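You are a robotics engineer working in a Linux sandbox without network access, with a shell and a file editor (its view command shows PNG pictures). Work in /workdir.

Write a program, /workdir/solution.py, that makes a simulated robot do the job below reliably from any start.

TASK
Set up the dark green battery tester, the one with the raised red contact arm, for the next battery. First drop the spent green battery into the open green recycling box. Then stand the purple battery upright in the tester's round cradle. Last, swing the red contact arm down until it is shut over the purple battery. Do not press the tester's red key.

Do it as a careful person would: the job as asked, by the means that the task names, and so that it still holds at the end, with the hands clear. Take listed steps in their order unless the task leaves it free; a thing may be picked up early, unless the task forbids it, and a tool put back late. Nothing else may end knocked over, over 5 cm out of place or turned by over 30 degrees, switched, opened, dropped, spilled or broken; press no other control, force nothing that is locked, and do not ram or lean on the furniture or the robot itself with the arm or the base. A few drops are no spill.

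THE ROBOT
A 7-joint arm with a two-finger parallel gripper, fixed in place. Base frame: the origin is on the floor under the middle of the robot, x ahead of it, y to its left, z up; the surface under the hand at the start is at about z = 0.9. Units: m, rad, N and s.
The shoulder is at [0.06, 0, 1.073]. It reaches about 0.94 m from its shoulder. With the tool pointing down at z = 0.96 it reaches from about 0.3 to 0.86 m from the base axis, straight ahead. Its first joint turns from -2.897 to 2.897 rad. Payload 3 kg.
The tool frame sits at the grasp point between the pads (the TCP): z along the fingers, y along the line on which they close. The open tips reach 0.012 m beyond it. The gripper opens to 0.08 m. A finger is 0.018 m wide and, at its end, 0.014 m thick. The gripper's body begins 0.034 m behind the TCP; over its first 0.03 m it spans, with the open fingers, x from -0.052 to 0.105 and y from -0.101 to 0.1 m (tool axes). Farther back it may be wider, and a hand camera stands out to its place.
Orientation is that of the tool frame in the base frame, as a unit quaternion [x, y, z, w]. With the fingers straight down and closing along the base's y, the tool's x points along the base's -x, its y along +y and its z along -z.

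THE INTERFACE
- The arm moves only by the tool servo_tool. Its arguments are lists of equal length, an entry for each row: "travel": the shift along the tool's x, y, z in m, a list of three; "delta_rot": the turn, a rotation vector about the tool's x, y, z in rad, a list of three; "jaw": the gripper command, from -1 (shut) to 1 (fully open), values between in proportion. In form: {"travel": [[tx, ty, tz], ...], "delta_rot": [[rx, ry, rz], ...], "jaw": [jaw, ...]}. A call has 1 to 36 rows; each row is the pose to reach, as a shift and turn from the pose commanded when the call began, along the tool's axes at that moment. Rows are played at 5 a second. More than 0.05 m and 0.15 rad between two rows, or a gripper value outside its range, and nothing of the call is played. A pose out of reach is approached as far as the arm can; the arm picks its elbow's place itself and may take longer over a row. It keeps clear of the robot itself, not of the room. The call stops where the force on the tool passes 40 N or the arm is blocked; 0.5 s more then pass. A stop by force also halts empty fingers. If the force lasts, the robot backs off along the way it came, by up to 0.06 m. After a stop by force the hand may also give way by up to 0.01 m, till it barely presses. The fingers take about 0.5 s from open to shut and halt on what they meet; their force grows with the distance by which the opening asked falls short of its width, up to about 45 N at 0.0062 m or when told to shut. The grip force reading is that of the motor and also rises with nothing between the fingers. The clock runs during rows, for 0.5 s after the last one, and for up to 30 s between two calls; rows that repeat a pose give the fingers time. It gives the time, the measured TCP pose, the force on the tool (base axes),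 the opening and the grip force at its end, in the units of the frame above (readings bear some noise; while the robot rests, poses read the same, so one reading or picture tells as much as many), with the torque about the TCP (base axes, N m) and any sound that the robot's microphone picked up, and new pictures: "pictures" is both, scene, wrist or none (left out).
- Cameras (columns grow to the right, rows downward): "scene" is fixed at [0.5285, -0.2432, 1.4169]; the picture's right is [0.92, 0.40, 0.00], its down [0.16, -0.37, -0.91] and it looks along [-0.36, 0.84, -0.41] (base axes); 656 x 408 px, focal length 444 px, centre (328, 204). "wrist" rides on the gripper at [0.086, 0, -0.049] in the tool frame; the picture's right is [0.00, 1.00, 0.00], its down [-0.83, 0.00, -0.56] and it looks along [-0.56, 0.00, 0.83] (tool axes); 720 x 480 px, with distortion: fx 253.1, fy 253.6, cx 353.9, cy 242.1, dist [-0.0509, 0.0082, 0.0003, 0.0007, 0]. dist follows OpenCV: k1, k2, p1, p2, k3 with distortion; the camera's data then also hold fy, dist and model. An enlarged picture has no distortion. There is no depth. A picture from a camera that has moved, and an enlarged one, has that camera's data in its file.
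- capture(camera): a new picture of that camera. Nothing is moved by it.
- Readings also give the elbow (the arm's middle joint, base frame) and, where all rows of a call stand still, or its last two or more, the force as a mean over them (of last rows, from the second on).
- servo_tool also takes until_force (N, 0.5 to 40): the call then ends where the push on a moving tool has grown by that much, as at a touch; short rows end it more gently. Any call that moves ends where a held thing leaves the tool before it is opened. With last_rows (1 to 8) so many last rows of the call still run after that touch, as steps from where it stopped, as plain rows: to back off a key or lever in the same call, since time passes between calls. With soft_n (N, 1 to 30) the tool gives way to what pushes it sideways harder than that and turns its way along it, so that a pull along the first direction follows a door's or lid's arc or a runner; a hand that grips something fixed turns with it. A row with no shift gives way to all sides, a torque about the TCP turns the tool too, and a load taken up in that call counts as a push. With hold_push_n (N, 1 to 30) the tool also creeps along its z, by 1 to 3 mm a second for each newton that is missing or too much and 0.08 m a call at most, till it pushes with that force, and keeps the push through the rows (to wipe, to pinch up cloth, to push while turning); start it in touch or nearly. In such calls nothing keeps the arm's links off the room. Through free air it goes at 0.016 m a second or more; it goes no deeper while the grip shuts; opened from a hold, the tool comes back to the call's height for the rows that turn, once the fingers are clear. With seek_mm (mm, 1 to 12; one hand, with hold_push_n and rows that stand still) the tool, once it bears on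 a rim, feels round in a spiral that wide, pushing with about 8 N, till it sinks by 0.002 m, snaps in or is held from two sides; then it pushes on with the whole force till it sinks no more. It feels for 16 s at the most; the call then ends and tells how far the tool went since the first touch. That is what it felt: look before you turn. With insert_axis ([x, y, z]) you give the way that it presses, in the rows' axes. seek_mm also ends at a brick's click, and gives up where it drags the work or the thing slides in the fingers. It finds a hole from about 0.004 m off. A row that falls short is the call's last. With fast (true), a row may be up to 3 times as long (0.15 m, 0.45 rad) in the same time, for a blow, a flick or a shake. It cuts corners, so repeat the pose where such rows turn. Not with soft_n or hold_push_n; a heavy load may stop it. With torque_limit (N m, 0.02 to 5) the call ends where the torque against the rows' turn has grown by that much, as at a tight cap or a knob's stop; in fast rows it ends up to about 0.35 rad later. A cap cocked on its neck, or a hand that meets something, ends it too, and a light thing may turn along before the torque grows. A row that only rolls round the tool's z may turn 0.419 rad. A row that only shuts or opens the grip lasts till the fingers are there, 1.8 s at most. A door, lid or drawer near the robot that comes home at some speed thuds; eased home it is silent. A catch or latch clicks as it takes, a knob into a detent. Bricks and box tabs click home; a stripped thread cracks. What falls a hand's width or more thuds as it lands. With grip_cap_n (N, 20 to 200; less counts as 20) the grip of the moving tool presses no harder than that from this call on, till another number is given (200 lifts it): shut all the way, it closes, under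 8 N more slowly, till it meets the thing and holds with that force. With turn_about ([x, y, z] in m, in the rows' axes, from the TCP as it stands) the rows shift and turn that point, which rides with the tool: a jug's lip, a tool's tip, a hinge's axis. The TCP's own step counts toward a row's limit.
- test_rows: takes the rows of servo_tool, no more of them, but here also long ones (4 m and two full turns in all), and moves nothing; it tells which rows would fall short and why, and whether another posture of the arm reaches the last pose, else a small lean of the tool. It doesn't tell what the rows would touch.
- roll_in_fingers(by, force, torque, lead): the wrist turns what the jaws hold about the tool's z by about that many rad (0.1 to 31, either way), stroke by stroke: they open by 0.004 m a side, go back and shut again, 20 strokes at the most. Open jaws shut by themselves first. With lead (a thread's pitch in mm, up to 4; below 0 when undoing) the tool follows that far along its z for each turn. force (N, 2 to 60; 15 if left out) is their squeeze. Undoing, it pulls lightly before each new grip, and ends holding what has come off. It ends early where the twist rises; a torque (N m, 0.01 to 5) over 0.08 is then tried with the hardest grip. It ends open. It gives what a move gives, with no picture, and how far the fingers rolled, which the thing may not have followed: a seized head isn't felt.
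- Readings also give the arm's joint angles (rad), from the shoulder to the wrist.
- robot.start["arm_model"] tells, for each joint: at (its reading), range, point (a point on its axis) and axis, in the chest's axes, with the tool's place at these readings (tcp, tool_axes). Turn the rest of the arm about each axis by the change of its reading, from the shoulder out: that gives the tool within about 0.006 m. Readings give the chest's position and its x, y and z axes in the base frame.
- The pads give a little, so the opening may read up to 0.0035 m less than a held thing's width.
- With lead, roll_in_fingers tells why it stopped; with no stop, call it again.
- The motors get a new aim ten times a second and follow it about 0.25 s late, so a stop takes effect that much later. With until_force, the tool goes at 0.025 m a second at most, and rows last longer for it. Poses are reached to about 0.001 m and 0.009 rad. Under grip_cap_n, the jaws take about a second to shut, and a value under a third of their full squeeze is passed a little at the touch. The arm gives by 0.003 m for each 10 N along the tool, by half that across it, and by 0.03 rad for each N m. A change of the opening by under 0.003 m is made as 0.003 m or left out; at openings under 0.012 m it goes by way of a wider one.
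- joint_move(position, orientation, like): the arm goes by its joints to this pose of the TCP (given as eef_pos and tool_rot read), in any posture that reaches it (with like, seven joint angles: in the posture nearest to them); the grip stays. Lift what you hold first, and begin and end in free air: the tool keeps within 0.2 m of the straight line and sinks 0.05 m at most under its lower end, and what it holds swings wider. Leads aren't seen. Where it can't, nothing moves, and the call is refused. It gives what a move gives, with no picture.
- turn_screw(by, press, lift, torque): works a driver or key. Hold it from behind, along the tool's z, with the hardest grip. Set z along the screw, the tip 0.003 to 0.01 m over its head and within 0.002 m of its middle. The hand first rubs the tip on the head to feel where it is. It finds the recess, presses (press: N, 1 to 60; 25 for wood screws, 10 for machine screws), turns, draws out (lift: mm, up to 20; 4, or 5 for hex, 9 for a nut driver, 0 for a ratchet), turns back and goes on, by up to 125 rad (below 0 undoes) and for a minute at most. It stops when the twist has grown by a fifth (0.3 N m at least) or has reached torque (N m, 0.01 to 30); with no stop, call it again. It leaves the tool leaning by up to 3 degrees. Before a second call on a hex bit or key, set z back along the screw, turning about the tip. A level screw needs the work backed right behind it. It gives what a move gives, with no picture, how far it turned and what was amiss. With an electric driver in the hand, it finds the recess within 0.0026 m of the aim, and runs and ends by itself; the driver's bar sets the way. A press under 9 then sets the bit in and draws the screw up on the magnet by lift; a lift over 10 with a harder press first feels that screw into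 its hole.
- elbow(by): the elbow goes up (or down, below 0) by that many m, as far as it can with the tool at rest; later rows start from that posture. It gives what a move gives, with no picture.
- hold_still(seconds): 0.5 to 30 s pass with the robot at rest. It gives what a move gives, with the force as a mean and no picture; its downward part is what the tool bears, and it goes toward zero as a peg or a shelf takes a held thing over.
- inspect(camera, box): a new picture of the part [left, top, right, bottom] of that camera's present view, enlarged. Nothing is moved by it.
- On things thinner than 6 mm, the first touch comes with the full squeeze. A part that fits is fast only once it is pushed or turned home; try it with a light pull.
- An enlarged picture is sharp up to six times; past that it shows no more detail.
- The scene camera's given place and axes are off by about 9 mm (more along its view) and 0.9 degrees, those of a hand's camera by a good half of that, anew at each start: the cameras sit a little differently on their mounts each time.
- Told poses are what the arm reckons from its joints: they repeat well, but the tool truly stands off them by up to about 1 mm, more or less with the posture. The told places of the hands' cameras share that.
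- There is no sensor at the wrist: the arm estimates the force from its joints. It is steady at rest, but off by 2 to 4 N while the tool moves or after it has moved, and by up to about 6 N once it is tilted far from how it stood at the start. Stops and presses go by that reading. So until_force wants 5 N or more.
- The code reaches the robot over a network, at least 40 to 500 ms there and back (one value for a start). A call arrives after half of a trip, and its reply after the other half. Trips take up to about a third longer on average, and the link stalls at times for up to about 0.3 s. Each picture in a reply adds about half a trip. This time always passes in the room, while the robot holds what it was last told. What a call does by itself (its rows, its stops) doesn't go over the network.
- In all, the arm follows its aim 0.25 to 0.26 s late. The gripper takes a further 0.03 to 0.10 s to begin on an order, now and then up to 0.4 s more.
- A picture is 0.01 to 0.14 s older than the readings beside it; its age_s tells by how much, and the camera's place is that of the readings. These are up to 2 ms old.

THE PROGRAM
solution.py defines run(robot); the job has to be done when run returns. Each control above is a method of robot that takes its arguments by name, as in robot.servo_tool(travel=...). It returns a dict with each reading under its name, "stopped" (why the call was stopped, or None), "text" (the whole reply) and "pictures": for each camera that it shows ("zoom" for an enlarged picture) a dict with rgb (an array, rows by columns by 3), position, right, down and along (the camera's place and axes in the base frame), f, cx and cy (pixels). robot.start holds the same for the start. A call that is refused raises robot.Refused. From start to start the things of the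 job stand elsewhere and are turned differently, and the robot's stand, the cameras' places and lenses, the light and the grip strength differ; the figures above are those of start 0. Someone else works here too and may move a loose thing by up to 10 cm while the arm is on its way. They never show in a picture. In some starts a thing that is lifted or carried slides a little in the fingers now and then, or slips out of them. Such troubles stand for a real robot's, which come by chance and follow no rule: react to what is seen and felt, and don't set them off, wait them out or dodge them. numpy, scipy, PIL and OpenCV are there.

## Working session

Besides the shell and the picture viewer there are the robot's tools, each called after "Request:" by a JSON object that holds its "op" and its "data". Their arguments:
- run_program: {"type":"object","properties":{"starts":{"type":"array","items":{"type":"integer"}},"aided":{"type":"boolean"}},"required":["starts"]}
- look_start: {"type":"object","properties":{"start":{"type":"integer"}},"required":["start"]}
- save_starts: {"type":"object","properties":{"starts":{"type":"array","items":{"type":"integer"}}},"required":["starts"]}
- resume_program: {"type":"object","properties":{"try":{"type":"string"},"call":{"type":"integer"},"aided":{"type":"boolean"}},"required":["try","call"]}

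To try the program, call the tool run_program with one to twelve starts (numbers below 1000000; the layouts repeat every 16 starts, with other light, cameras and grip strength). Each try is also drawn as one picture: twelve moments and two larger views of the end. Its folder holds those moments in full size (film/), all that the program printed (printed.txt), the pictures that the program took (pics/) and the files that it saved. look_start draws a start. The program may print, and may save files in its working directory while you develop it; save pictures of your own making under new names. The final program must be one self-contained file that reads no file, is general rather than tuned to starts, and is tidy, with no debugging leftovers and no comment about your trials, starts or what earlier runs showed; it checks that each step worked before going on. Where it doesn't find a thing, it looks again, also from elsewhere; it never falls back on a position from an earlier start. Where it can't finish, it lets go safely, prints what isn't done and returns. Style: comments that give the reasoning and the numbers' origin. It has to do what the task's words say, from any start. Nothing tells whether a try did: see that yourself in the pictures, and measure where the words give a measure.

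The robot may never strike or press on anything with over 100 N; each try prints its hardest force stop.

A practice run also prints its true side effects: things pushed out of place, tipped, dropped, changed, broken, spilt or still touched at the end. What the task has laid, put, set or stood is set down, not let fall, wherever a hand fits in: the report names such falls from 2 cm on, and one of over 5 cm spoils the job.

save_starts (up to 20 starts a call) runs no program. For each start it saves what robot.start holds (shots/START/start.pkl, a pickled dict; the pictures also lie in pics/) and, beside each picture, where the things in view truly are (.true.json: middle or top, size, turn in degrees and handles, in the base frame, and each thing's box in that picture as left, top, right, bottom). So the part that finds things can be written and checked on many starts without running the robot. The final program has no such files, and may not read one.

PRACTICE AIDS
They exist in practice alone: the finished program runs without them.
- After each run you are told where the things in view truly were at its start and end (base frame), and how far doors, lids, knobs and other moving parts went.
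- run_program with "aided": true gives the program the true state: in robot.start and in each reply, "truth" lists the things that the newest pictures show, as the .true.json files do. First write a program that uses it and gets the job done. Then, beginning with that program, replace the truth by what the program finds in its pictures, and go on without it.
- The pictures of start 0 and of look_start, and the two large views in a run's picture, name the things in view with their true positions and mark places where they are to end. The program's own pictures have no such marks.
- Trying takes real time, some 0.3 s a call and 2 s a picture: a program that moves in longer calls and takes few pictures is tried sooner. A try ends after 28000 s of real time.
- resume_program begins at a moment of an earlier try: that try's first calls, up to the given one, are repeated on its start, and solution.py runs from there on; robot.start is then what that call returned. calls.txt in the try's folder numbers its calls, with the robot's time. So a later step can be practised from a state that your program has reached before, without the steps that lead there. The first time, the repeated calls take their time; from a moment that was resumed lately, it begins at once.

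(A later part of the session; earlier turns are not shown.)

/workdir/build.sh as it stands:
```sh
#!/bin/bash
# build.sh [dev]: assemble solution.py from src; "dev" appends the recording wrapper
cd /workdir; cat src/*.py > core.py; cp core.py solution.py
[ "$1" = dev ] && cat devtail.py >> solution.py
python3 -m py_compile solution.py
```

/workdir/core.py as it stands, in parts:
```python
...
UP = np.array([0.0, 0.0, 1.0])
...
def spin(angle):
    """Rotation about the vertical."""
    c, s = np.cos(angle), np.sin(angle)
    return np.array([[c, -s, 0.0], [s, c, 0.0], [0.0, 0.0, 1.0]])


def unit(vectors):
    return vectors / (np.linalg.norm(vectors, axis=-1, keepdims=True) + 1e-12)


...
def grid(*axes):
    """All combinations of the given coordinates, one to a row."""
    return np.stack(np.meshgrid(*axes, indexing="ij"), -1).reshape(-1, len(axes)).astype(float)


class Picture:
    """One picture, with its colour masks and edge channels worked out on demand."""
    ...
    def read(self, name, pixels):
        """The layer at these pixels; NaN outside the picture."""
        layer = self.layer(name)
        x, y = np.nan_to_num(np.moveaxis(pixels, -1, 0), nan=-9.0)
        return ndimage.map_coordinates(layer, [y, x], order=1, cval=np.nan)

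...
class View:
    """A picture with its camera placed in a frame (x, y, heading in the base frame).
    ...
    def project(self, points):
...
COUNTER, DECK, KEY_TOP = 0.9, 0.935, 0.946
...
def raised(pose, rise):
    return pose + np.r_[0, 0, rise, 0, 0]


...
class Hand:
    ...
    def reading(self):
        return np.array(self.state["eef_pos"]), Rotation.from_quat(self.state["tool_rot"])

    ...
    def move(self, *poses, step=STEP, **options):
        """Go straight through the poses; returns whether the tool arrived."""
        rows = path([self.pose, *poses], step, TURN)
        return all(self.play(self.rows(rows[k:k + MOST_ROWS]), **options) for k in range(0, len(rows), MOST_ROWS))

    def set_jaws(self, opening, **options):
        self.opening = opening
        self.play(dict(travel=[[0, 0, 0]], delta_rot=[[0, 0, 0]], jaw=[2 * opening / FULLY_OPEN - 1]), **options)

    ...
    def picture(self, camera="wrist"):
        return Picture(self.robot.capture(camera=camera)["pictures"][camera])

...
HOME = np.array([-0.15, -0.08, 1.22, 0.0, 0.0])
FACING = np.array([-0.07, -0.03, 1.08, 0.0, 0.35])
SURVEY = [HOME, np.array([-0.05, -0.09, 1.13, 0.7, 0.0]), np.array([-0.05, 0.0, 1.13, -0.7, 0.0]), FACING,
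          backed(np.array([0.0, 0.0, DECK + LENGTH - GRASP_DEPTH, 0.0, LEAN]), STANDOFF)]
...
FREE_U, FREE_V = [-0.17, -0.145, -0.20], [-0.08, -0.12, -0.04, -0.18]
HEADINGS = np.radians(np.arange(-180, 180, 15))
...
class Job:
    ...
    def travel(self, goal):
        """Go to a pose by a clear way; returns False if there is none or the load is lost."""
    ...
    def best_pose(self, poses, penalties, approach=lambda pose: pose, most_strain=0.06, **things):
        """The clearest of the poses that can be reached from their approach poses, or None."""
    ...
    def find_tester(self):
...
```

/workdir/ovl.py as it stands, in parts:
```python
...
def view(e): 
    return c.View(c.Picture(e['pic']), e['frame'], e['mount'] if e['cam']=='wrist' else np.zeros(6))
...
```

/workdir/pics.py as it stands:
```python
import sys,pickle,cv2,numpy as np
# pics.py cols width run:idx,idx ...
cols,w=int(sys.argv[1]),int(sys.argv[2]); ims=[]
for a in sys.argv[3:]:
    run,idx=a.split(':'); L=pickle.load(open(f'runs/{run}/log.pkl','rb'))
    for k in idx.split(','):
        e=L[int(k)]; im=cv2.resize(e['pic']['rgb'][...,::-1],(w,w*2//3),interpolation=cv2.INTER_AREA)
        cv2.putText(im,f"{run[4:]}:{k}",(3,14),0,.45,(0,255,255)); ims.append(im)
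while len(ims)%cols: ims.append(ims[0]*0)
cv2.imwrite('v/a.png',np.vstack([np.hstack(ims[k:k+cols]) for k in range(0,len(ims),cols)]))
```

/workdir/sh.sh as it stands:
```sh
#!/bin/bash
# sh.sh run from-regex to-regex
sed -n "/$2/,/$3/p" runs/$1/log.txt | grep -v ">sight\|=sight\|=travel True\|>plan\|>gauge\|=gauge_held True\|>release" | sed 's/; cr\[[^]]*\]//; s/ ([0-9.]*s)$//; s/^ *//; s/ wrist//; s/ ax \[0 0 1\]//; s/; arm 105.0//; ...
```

View /workdir/v/a.png

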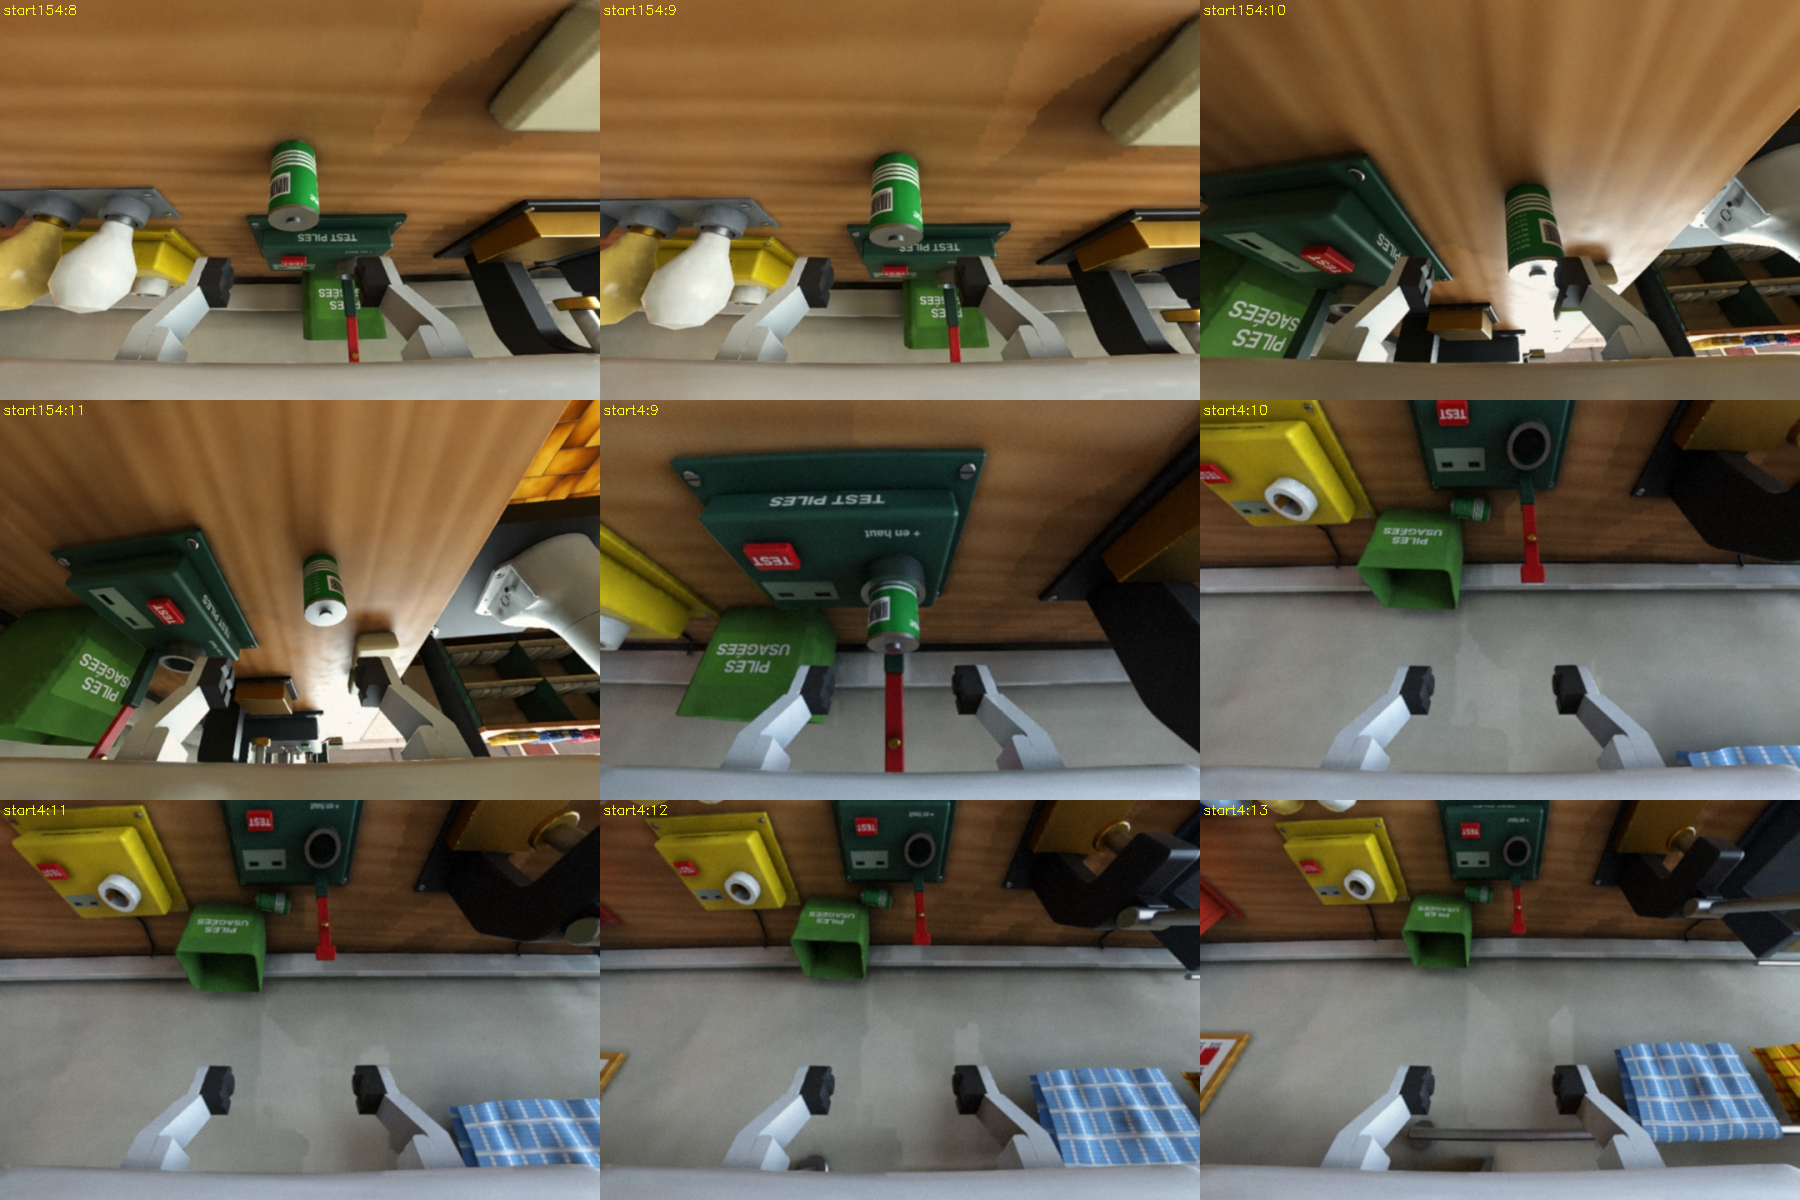

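```bash
cd /workdir && ls runs | tr '\n' ' '; echo; for d in runs/0*; do if [ -f $d/log.txt ]; then n=$(grep -c "held thing left" $d/log.txt); [ $n -gt 0 ] && { echo "$d $n"; grep "held thing left" $d/log.txt | sed 's/^ *//' | cut -c1-70; }; fi; done
```

```text
002_start0 003_start0 004_start1 004_start5 004_start8 007_start0 008_start0 008_start1 008_start5 009_start5 010_start0 010_start1 010_start2 010_start3 010_start4 010_start6 011_start3 012_start0 013_start0 013_start12 013_start13 013_start4 013_start42 013_start7 013_start8 013_start9 014_start9 016_start122 016_start154 016_start298 016_start4 016_start42 016_start9 
runs/008_start1 2
#64 servo r12 t 83.2 [-0.0679 -0.0248 1.021 0.0021 0.3555] F [-0.5 1.1
#79 servo r4 t 100.3 [-0.1931 -0.1425 0.954 -0.0007 0.3483] F [-0.9 -0
runs/010_start0 2
#64 servo r8 t 64.4 [-0.0212 -0.0008 1.02 0.0023 0.3517] F [1.1 -0.9 -
#126 servo r8 t 125.7 [-0.0462 -0.0024 1.02 -0.0016 0.8238] F [2.4 0.3
runs/010_start4 3
#80 servo r19 t 69.5 [-0.1221 -0.0189 1.019 0.0657 0.4975] F [-0.9 -3.
#106 servo r20 t 92.7 [-0.1742 -0.0744 0.9693 -0.2183 -0.0044] F [-1.2
#227 servo r10 t 207.5 [-0.1416 -0.051 0.9765 -0.0036 0.8121] F [-0.8 
runs/013_start4 1
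#113 servo r24 t 108.9 [-0.2317 -0.1416 0.97 1.307 0.3987] F [-1.1 -0.
runs/013_start9 1
#25 servo r5 t 26.4 [0.0002 0.0006 1.02 0.0011 0.4008] F [-1 1 0.7] w 
runs/016_start4 2
#28 servo r5 t 32.4 [0 0.0005 1.02 -0.0009 0.4009] F [0.2 -2 1.5] w 0 
#43 servo r23 t 51 [0.0287 -0.0387 1.13 0.0043 0.4007] F [0.9 -0.7 1.3
runs/016_start42 1
#67 servo r15 t 83.7 [-0.134 -0.0282 0.9705 0.0031 0.4001] F [-2.8 0.4
```

```bash
cd /workdir && python3 -c "
import cv2,glob,numpy as np
fs=['runs/016_start4/film/'+f for f in sorted(__import__('os').listdir('runs/016_start4/film'))]
print(cv2.imread(fs[0]).shape)
ims=[cv2.imread(f) for f in (fs[1],fs[2],fs[3],fs[6])]
cv2.imwrite('v/a.png',np.vstack([np.hstack(ims[:2]),np.hstack(ims[2:])]))
"
```

```text
(400, 640, 3)
```

View /workdir/v/a.png

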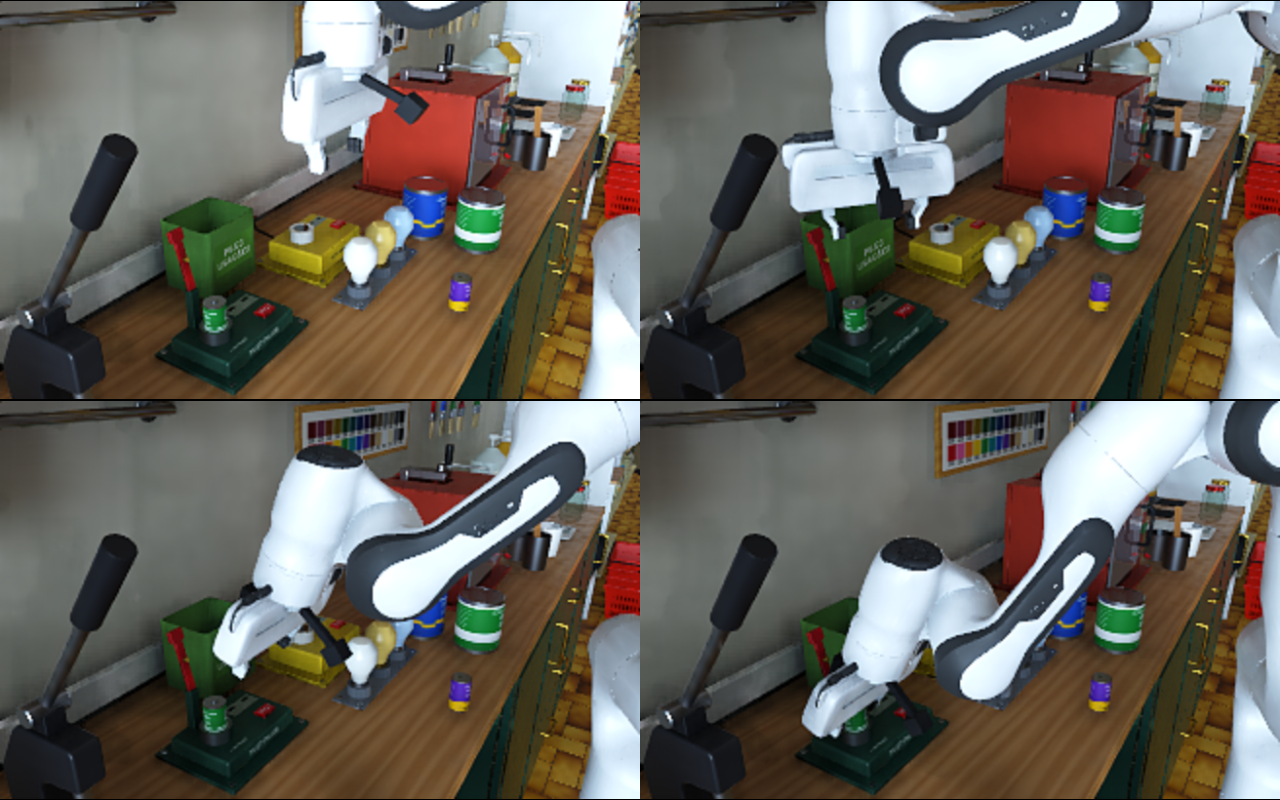

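```bash
cd /workdir && ./sh.sh 016_start42 "#67 " "#120 " 200 | grep -v "elbow r0" | head -90
```

```text
#67 r15 t 83.7 [-0.134 -0.0282 0.9705 0.0031 0.4001] F [-2.8 0.4 -0.2] w 0 g 30.1 q [1.3 -0.1 0 2.6 0.4 0.3 -0.6] STOP stopped in row 13: the held thing left the tool; the commanded pose is 
=travel False
=seat False
>let_go
#68 r2 t 84.6 [-0.1341 -0.028 0.9906 0.0062 0.4014] F [-2.8 -0.4 -1.2] w 0 g 30.4 q [1.3 -0.1 0 2.6 0.3 0.3 -0.5]  
#69 r1 t 85.8 [-0.1342 -0.0284 0.9907 0.0062 0.4014] F [-2.9 -0.5 -1.3] w 0.0619 g 0 q [1.3 -0.1 0 2.6 0.3 0.3 -0.5]  
#70 r4 t 87.2 [-0.1553 -0.0273 1.041 0.0062 0.4014] F [-2.5 0.7 -0.7] w 0.0619 g 0 q [1.3 -0.3 0 2.6 0.3 0.5 -0.5]  
>find purple
#71 PIC 14 ery[0.1339 0.0387 0.92] t90; box[0.149 0.0047 0.965] t0; ery[-0.185 -0.0405 0.917] t90
=seated_score 0
=spot_battery (B([-0.1849 -0.0408 0.9165] ax [-0.276 0.961 0]), 0.9753)
=find B([-0.1849 -0.0408 0.9165] ax [-0.276 0.961 0])
>pick purple B([-0.1849 -0.0408 0.9165] ax [-0.276 0.961 0])
#72 r1 t 88.2 [-0.1551 -0.0273 1.041 0.0062 0.4014] F [-2.5 0.7 -0.5] w 0.0619 g 0.1 q [1.3 -0.3 0 2.6 0.3 0.5 -0.5]  
=plan_grasp [-0.1849 -0.0408 0.9195 1.85 0]
>travel [-0.1849 -0.0408 0.9745 1.85 0]
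#75 r18 t 93.3 [-0.1854 -0.0406 0.9745 1.854 -0.0023] F [-0.9 0.8 -0.3] w 0.0619 g 0.1 q [1.4 -0.1 -0.1 2.5 -0 0.8 -2.1]  
#76 PIC 15 ery[0.1339 0.0387 0.92] t90; box[0.149 0.0047 0.965] t0; ery[-0.185 -0.0405 0.917] t90
=seated_score 0
=spot_battery (B([-0.1847 -0.0402 0.9165] ax [-0.261 0.965 0]), 0.7894)
#77 r6 t 96.3 [-0.1854 -0.0406 0.9193 1.849 -0.0023] F [-1.3 -0.5 -0.1] w 0.0619 g 0 q [1.4 -0 -0.1 2.5 -0 0.6 -2.2]  
#78 r1 t 97.3 [-0.1854 -0.0405 0.9193 1.849 -0.0023] F [-1.6 -0.4 0.4] w 0.0317 g 39.1 q [1.4 -0 -0.1 2.5 -0 0.6 -2.2]  
#79 r3 t 98.7 [-0.1846 -0.0402 0.9448 1.849 0.0065] F [-1.2 0.3 -1.2] w 0.0317 g 38.8 q [1.4 -0.1 -0.1 2.5 -0 0.7 -2.2]  
=pick True
>seat
>cradle_heading
=seat False
>let_go
>put_down
>travel [-0.1699 -0.08 0.9393 3.142 -0.0023]
#82 r17 t 103.7 [-0.1696 -0.0802 0.9392 3.137 -0.0042] F [-0.3 -0 -1.3] w 0.0317 g 39.2 q [1.4 0 -0.2 2.4 0 0.7 -3.5]  
#83 r7 t 105.7 [-0.1703 -0.0802 0.919 3.142 -0.0042] F [-0.4 -0.7 -0.1] w 0.0317 g 38.9 q [1.4 0.1 -0.2 2.4 0 0.6 -3.5] STOP stopped in row 7: the force on the tool changed by as much as was aske 
#84 r1 t 106.7 [-0.1703 -0.0802 0.919 3.142 -0.0042] F [-0.8 -0.7 0.3] w 0.0617 g 0.1 q [1.4 0.1 -0.2 2.4 0 0.6 -3.5]  
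#85 r4 t 108 [-0.1701 -0.0797 0.9746 3.141 -0.0042] F [-1.3 -0 -0.3] w 0.0617 g 0 q [1.3 -0.1 -0.2 2.4 -0 0.8 -3.5]  
>find purple
#86 PIC 16 ery[0.1339 0.0387 0.92] t90; box[0.149 0.0047 0.965] t0; ery[-0.17 -0.0795 0.917] t90
=seated_score 0
=spot_battery (B([-0.1713 -0.0799 0.9165] ax [-1 0 0]), 0.669)
=find B([-0.1713 -0.0799 0.9165] ax [-1 0 0])
>pick purple B([-0.1713 -0.0799 0.9165] ax [-1 0 0])
#87 r1 t 109.1 [-0.1698 -0.0796 0.9745 3.141 -0.0042] F [-1.2 -0.1 -0.3] w 0.0617 g 0.1 q [1.3 -0.1 -0.2 2.4 -0 0.8 -3.5]  
=plan_grasp [-0.1853 -0.0799 0.9195 -0 0.45]
>travel [-0.2092 -0.0799 0.969 -0 0.45]
#90 r29 t 116.6 [-0.2089 -0.0799 0.9695 -0.0034 0.4481] F [-3.1 -0.3 -1] w 0.0617 g 0.1 q [1.2 -0.2 -0 2.8 0.7 0.2 -1]  
#91 PIC 17 ery[0.1339 0.0387 0.92] t90; box[0.149 0.0047 0.965] t0; ery[-0.17 -0.0795 0.917] t90
=seated_score 0
=spot_battery (B([-0.139 -0.0796 0.9165] ax [-0.996 -0.09 0]), 0.3831)
=pick False
>let_go
#92 r1 t 117.7 [-0.2088 -0.0797 0.9694 -0.002 0.4478] F [-2.9 -0.3 -1] w 0.0617 g 0.1 q [1.2 -0.2 -0 2.8 0.7 0.2 -1]  
#93 r4 t 119 [-0.2325 -0.0801 1.019 -0.0013 0.4478] F [-1.5 0.1 -1] w 0.0617 g 0.1 q [1.1 -0.4 0 2.8 0.5 0.4 -0.9]  
>find purple
#94 PIC 18 ery[0.1339 0.0387 0.92] t90; box[0.149 0.0047 0.965] t0; ery[-0.17 -0.0795 0.917] t90
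=seated_score 0
=spot_battery (B([-0.1706 -0.0794 0.9165] ax [-0.998 -0.06 0]), 0.4779)
=find B([-0.1706 -0.0794 0.9165] ax [-0.998 -0.06 0])
>pick purple B([-0.1706 -0.0794 0.9165] ax [-0.998 -0.06 0])
#95 r1 t 120.1 [-0.2323 -0.0802 1.019 -0.002 0.4478] F [-1.5 0.1 -1] w 0.0617 g 0.1 q [1.1 -0.4 0 2.8 0.5 0.4 -0.9]  
=plan_grasp [-0.1845 -0.0802 0.9195 0.06 0.45]
>travel [-0.2084 -0.0817 0.969 0.06 0.45]
#98 r2 t 122 [-0.2085 -0.0812 0.9694 0.0554 0.4451] F [-3.3 -1.1 -0.4] w 0.0617 g 0 q [1.2 -0.2 -0.1 2.7 0.7 0.3 -1.1]  
#99 PIC 19 ery[0.1339 0.0387 0.92] t90; box[0.149 0.0047 0.965] t0; ery[-0.17 -0.0795 0.917] t90
=seated_score 0
=spot_battery (B([-0.156 -0.0837 0.9165] ax [-0.929 0.37 0]), 0.3225)
=pick False
>let_go
#100 r1 t 123 [-0.2086 -0.0812 0.9693 0.0554 0.4451] F [-3.1 -1.2 -0.6] w 0.0617 g 0 q [1.2 -0.2 -0.1 2.7 0.7 0.3 -1.1]  
#101 r4 t 124.4 [-0.2323 -0.082 1.018 0.0563 0.4449] F [-1.5 -0 -0.5] w 0.0617 g 0 q [1.1 -0.4 -0 2.8 0.5 0.4 -0.9]  
>find purple
#102 PIC 20 ery[0.1339 0.0387 0.92] t90; box[0.149 0.0047 0.965] t0; ery[-0.17 -0.0795 0.917] t90
=seated_score 0
=spot_battery (B([-0.1703 -0.0794 0.9165] ax [-0.998 -0.06 0]), 0.4783)
=find B([-0.1703 -0.0794 0.9165] ax [-0.998 -0.06 0])
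>pick purple B([-0.1703 -0.0794 0.9165] ax [-0.998 -0.06 0])
#103 r1 t 125.4 [-0.2321 -0.082 1.018 0.055 0.448] F [-1.7 -0.1 -0.4] w 0.0617 g 0.1 q [1.1 -0.4 -0 2.8 0.5 0.4 -0.9]  
=plan_grasp [-0.1842 -0.0802 0.9195 0.06 0.45]
>travel [-0.2081 -0.0817 0.969 0.06 0.45]
#106 r2 t 127.2 [-0.208 -0.0822 0.9694 0.0611 0.4508] F [-1.9 0.7 -0.9] w 0.0617 g 0.1 q [1.3 -0.2 -0.1 2.7 0.7 0.3 -1.1]  
#107 PIC 21 ery[0.1339 0.0387 0.92] t90; box[0.149 0.0047 0.965] t0; ery[-0.17 -0.0795 0.917] t90
=seated_score 0
=spot_battery (B([-0.1464 -0.0755 0.9165] ax [-0.951 -0.308 0]), 0.3564)
=pick False
>let_go
#108 r1 t 128.2 [-0.2083 -0.0821 0.9693 0.0631 0.4512] F [-2 0.6 -0.9] w 0.0617 g 0.1 q [1.3 -0.2 -0.1 2.7 0.7 0.3 -1.1]  
#109 r4 t 129.6 [-0.232 -0.0832 1.018 0.0631 0.4512] F [-1.3 -0.2 -1.1] w 0.0617 g 0.2 q [1.1 -0.4 -0 2.8 0.5 0.4 -0.9]  
>find purple
#110 PIC 22 ery[0.1339 0.0387 0.92] t90; box[0.149 0.0047 0.965] t0; ery[-0.17 -0.0795 0.917] t90
=seated_score 0
=spot_battery (B([-0.169 -0.0804 0.9165] ax [-0.997 -0.082 0]), 0.4982)
=find B([-0.169 -0.0804 0.9165] ax [-0.997 -0.082 0])
```

```bash
cd /workdir && python3 pics.py 3 600 016_start42:14,15,16,17,18,19
```

```text
(no output)
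```

View /workdir/v/a.png

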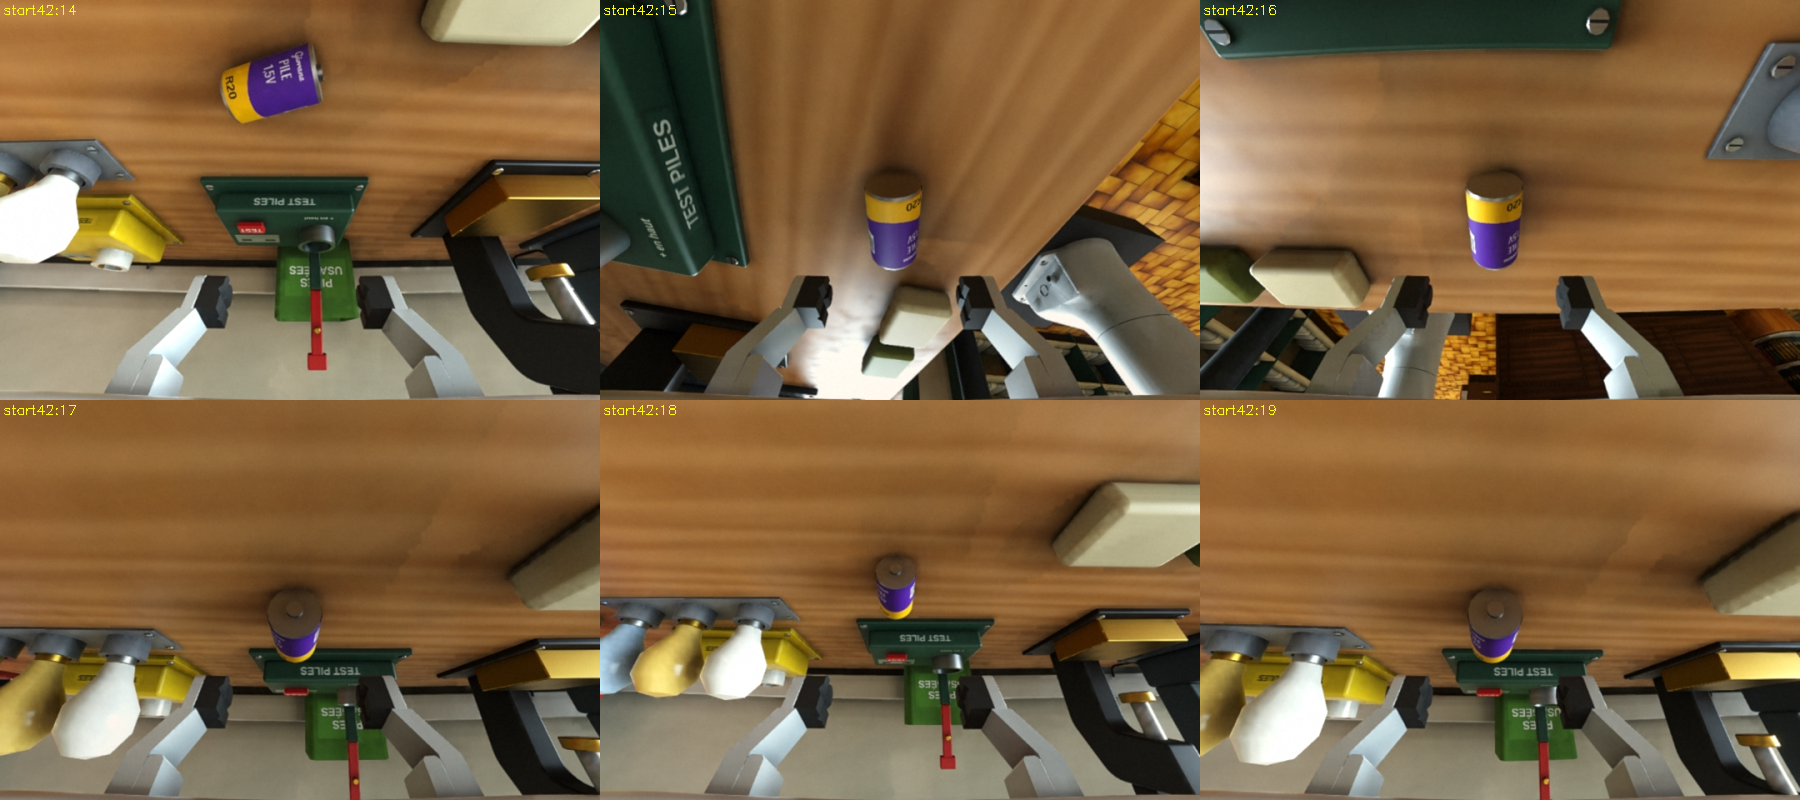

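```bash
cd /workdir && cp -r src src_v2 && python3 - <<'E'
import pickle,glob
L=pickle.load(open('runs/016_start154/log.pkl','rb'))
for t in L[8]['truth']: print(t)
E
cat t_start.py | head -40; ls *.py
```

```text
{'name': 'battery', 'centre': [0.239, 0.449, 0.93], 'size': [0.033, 0.033, 0.06], 'yaw': -90.0, 'tilt': 0, 'foot_top_z': [0.9, 0.96]}
{'name': 'battery recycling box', 'centre': [0.157, 0.77, 0.965], 'size': [0.13, 0.11, 0.13], 'yaw': -2.0, 'tilt': 0, 'foot_top_z': [0.9, 1.03]}
{'name': 'battery', 'centre': [0.418, 0.326, 0.93], 'size': [0.033, 0.033, 0.06], 'yaw': 58.0, 'tilt': 0, 'foot_top_z': [0.9, 0.96]}
{'name': 'battery cradle', 'top': [0.16, 0.618, 0.935], 'size': [0.037, 0.037], 'yaw': 0.0}
{'name': 'battery tester contact arm', 'centre': [0.16, 0.674, 1.052], 'handles': [[0.16, 0.682, 1.081]], 'moves': 'turns', 'axis': [-1.0, 0.0, 0.0], 'pivot': [0.16, 0.661, 1.004], 'now': 105.0, 'shut_open': [0.0, 105.0]}
{'name': 'battery test key', 'centre': [0.24, 0.59, 0.942], 'handles': [[0.24, 0.59, 0.946]], 'moves': 'slides', 'axis': [0.0, 0.0, -1.0], 'now': -0.0, 'shut_open': [0.0, 0.003]}
{'name': 'soap bar', 'centre': [0.077, 0.378, 0.913], 'size': [0.08, 0.055, 0.026], 'yaw': 0.0, 'tilt': 0, 'foot_top_z': [0.9, 0.926]}
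{'name': 'light bulb', 'centre': [0.42, 0.518, 0.956], 'size': [0.06, 0.06, 0.106], 'yaw': -90.0, 'tilt': 0, 'foot_top_z': [0.903, 1.009]}
{'name': 'light bulb', 'centre': [0.5, 0.518, 0.956], 'size': [0.06, 0.06, 0.106], 'yaw': -90.0, 'tilt': 0, 'foot_top_z': [0.903, 1.009]}
{'name': 'soap bar', 'centre': [-0.033, 0.378, 0.913], 'size': [0.08, 0.055, 0.026], 'yaw': 0.0, 'tilt': 0, 'foot_top_z': [0.9, 0.926]}
{'name': 'soap press punch', 'centre': [-0.08, 0.578, 1.001], 'moves': 'slides', 'axis': [0.0, 0.0, 1.0], 'now': -0.0, 'shut_open': [0.0, 0.01]}
{'name': 'light bulb', 'centre': [0.58, 0.518, 0.956], 'size': [0.06, 0.06, 0.106], 'yaw': -90.0, 'tilt': 0, 'foot_top_z': [0.903, 1.009]}
{'name': 'soap press ram', 'centre': [-0.08, 0.578, 1.051], 'moves': 'slides', 'axis': [0.0, 0.0, -1.0], 'now': 0.0, 'shut_open': [0.0, 0.037]}
{'name': 'bulb test key', 'centre': [0.545, 0.633, 0.957], 'handles': [[0.545, 0.633, 0.961]], 'moves': 'slides', 'axis': [0.0, 0.0, -1.0], 'now': -0.0, 'shut_open': [0.0, 0.003]}
{'name': 'soap press lever', 'centre': [-0.08, 0.54, 1.217], 'handles': [[-0.08, 0.495, 1.274]], 'moves': 'turns', 'axis': [1.0, 0.0, 0.0], 'pivot': [-0.08, 0.613, 1.122], 'now': -0.0, 'shut_open': [0.0, 55.0]}
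import pickle,json,numpy as np,types
from core import *
def true_frame(s):
    for c in ['wrist','scene']:
        for t in json.load(open(f'shots/{s}/pics/000_{c}.true.json'))['things']:
            if t['name']=='battery cradle': return np.r_[t['top'][:2],np.radians(t['yaw']+90)]
if __name__=='__main__':
  for s in range(56):
    d=pickle.load(open(f'shots/{s}/start.pkl','rb'))
    h=Hand(types.SimpleNamespace(start=d)); h.frame=true_frame(s); r=Room(h)
    c=r.clearance(h.pose,.08)[0]
    if c<.04:
        w=r.routes(h.pose,HOME,.08,None)
        print(s,np.round(h.pose,3),'clr %.3f'%c,len(w),[np.round(p,2).tolist() for p in w[0]] if w else None, np.round(r.clearance(path([h.pose,*w[0]],.02,.15),.08)[:10],3) if w else '')
aided1.py
core.py
crops.py
devtail.py
lay.py
lib0.py
mont.py
ov.py
ovl.py
pics.py
post.py
rect.py
sheet.py
solution.py
st.py
summ.py
t_bend.py
t_cal.py
t_first.py
t_lab.py
t_route.py
t_seated.py
t_spot.py
t_start.py
t_things.py
tab.py
```

```bash
cd /workdir && ./build.sh dev && cat > t_hsv.py <<'E'
import pickle,glob,numpy as np,cv2
import matplotlib; matplotlib.use('Agg'); import matplotlib.pyplot as plt
from core import *
def rays(view,px):
    flat=cv2.undistortPoints((px.reshape(-1,1,2)-view.centre)/view.focal,np.eye(3),view.distortion)[:,0]
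    return unit(np.column_stack([flat,np.ones(len(flat))])@view.axes.T)
def heights(eye,d,m,a,R):
    o=eye-m; oa=o@a; da=d@a; op=o-oa*a; A=1-da**2; B=d@op; C=op@op-R*R
    with np.errstate(invalid='ignore'): t=(-B-np.sqrt(B*B-A*C))/A
    return np.where(t>0,oa+t*da,np.nan)
S={'label':[],'deck':[],'box':[],'wood':[]}
rng=np.random.default_rng(0)
for f in sorted(glob.glob('runs/01*/log.pkl')):
    L=pickle.load(open(f,'rb'))
    if not L: continue
    fr,mt=L[-1]['frame'],L[-1]['mount']
    for k,e in enumerate(L):
        if e['cam']!='wrist' or not e['truth'] or e['held']: continue
        v=View(Picture(e['pic']),fr,mt); hsv=cv2.cvtColor(v.picture.rgb,cv2.COLOR_RGB2HSV)
        tb=lambda p: spin(-fr[2])@(np.array(p)-[*fr[:2],0])
        bs=[t for t in e['truth'] if t['name']=='battery']
        def take(name,px,n=40):
            px=px[np.all(np.isfinite(px),1)]; px=px[(px[:,0]>2)&(px[:,0]<717)&(px[:,1]>2)&(px[:,1]<300)]
            if len(px)>5:
                px=px[rng.integers(0,len(px),n)].round().astype(int); S[name].append(hsv[px[:,1],px[:,0]])
        if len(bs)==2 and bs[0]['tilt']==0 and (k<8 or '154' in f):
            m=tb(bs[0]['centre']); c=v.project(m)
            if np.all(np.isfinite(c)):
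                px=c+grid(np.arange(-70,70,1.),np.arange(-70,70,1.)); h=heights(v.place,rays(v,px),m,UP,.0145)
                take('label',px[(h>-.008)&(h<.020)],100)
        if k<6:
            take('deck',v.project(grid(np.linspace(-.05,-.0,9),[-.045,-.04],[DECK])))
            take('deck',v.project(grid([-.058],np.linspace(-.11,.03,20),[.912])))
            take('wood',v.project(grid(np.linspace(-.2,-.1,9),np.linspace(-.15,0,9),[COUNTER])))
            for t in e['truth']:
                if 'box' in t['name']: take('box',v.project(tb(t['centre'])+grid(*[[-.02,0,.02]]*2,[.03,.04])))
fig,ax=plt.subplots(2,2,figsize=(16,11))
for n,c in (('wood','orange'),('box','y'),('deck','b'),('label','g')):
    x=np.vstack(S[n]); ax[0,0].plot(x[:,0],x[:,1],'.',ms=1.5,color=c); ax[0,1].plot(x[:,0],x[:,2],'.',ms=1.5,color=c)
    if n in('deck','label'):
        g=(x[:,0]>110)&(x[:,0]<200); ax[1,0].plot(x[g,2],x[g,1],'.',ms=1.5,color=c)
        ax[1,1].hist(x[g&(x[:,1]>.4),0],60,alpha=.5,color=c)
ax[0,0].set_xlim(0,220);ax[0,1].set_xlim(0,220)
plt.tight_layout(); plt.savefig('v/a.png',dpi=90)
E
python3 t_hsv.py
```

```text
Traceback (most recent call last):
  File "/workdir/t_hsv.py", line 2, in <module>
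    import matplotlib; matplotlib.use('Agg'); import matplotlib.pyplot as plt
    ^^^^^^^^^^^^^^^^^
ModuleNotFoundError: No module named 'matplotlib'
```

```bash
cd /workdir && python3 - <<'E'
s=open('t_hsv.py').read()
s=s.replace("import matplotlib; matplotlib.use('Agg'); import matplotlib.pyplot as plt\n","")
s=s[:s.index("fig,ax=")]+'''
pickle.dump(S,open('hsv.pkl','wb'))
im=np.full((1000,1600,3),255,np.uint8)
def plot(x,y,x0,y0,xr,yr,c):
    X=(x0+40+740*x/xr).astype(int); Y=(y0+470-450*y/yr).astype(int); g=(x<xr)&(y<=yr)
    im[Y[g],X[g]]=c
    for k in range(11):
        cv2.putText(im,'%.3g'%(xr*k/10),(x0+30+74*k,y0+490),0,.4,(0,0,0)); cv2.putText(im,'%.3g'%(yr*k/10),(x0,y0+474-45*k),0,.4,(0,0,0))
for n,c in (('wood',(0,140,255)),('box',(0,170,170)),('deck',(255,0,0)),('label',(0,110,0))):
    x=np.vstack(S[n]); plot(x[:,0],x[:,1],0,0,220,1,c); plot(x[:,0],x[:,2],800,0,220,250,c)
    if n in('deck','label'):
        g=(x[:,0]>110)&(x[:,0]<200); plot(x[g,2],x[g,1],0,500,200,1,c)
cv2.imwrite('v/a.png',im)
'''
open('t_hsv.py','w').write(s)
E
python3 t_hsv.py
```

```text
(no output)
```

View /workdir/v/a.png

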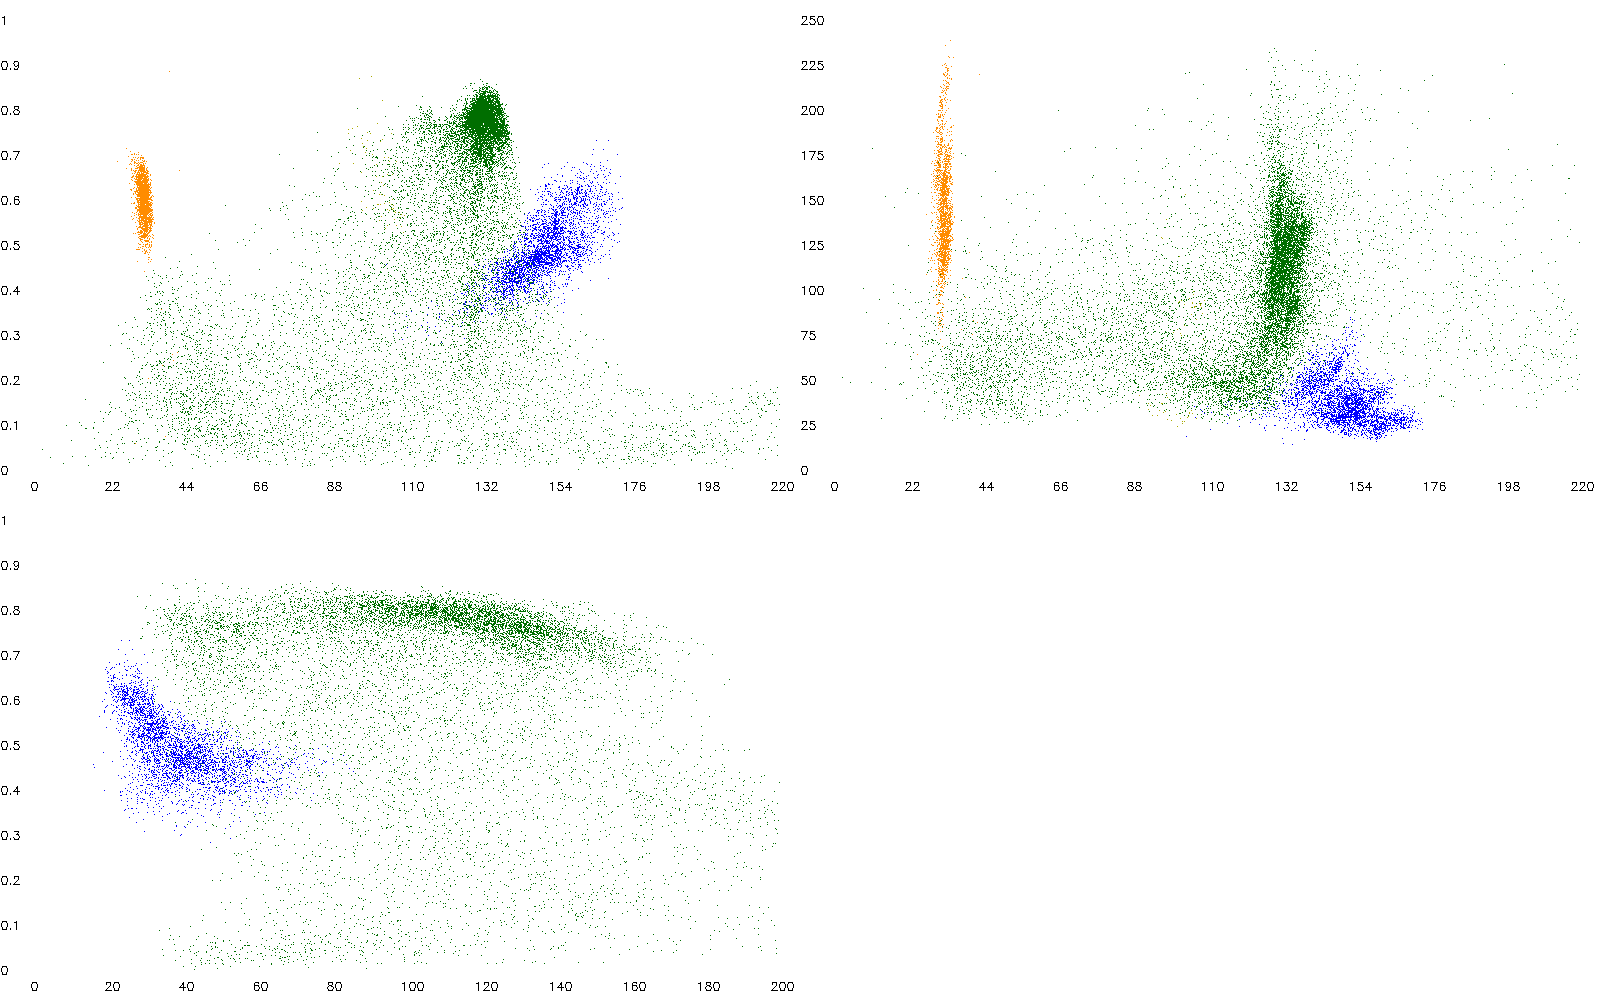

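```bash
cd /workdir && cat > t_green.py <<'E'
import pickle,glob,numpy as np,cv2,sys
from core import *
ims=[]
for a in sys.argv[1:]:
    run,idx=a.split(':'); L=pickle.load(open(f'runs/{run}/log.pkl','rb'))
    for k in idx.split(','):
        p=Picture(L[int(k)]['pic']); r,g,b=np.moveaxis(p.rgb,-1,0); x=1-np.maximum(r,b)/(g+3)
        im=(p.rgb[...,::-1]*.6).astype(np.uint8)
        im[x>.35]=(255,0,0); im[x>.45]=(255,255,0); im[x>.5]=(0,255,255); im[x>.55]=(0,0,255)
        ims.append(cv2.resize(im,(600,400),interpolation=cv2.INTER_AREA))
cv2.imwrite('v/a.png',np.vstack([np.hstack(ims[k:k+3]) for k in range(0,len(ims),3)]))
E
python3 t_green.py 016_start154:9,10,11,13 016_start4:9,11 016_start298:3,8 013_start12:2
```

```text
(no output)
```

View /workdir/v/a.png

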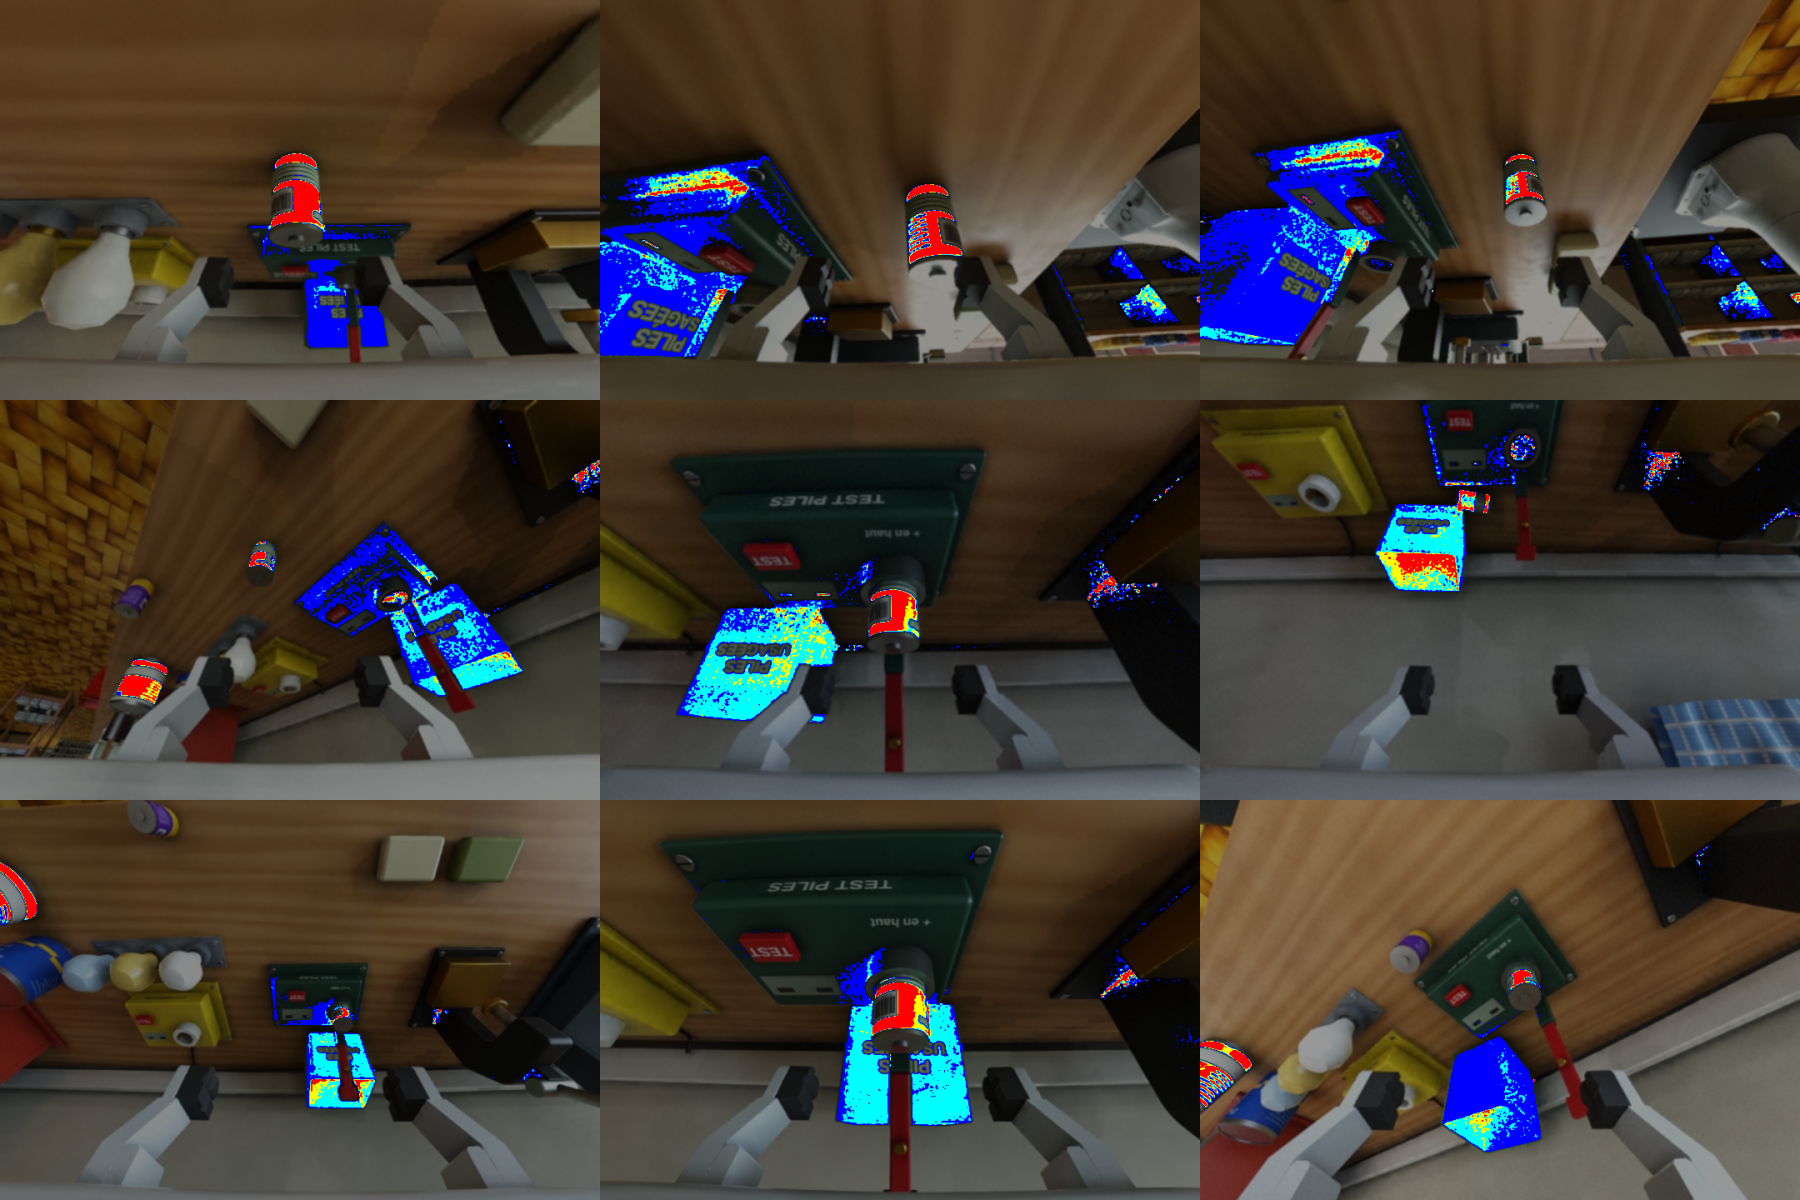

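```bash
cd /workdir && cp core.py solution.py && cat >> solution.py <<'E'

def run(robot):
    job = Job(robot); hand = job.hand
    job.find_tester()
    job.travel(SURVEY[1])
    q = hand.state["joint angles"]
    try:
        hand.state = robot.joint_move(position=hand.state["eef_pos"], orientation=hand.state["tool_rot"],
                                      like=[q[0] + q[2], 0, 0, *q[3:]])
        print(q, hand.state["text"])
    except robot.Refused as e:
        print("refused", e)
    hand.aim = hand.reading()
    job.travel(FACING)
    hand.set_jaws(0.0)
    for lean in (-1.0, -1.2, -1.35):
        options = grid(FREE_U, FREE_V, [0.955], HEADINGS, [lean])
        pose = job.best_pose(options, 0 * options[:, 0], lambda p: raised(p, 0.02))
        print(lean, pose)
        if pose is None or not job.travel(pose): continue
        hand.move(raised(pose, -0.05), step=0.004, until_force=6)
        print('touch', hand.pose, hand.state["stopped"], hand.state["joint angles"], hand.state["ft_torque"], hand.state["wrist_force"])
        hand.picture("scene")
        hand.move(pose)
    job.travel(HOME)
E
cat devtail.py >> solution.py
```

```text
(no output)
```

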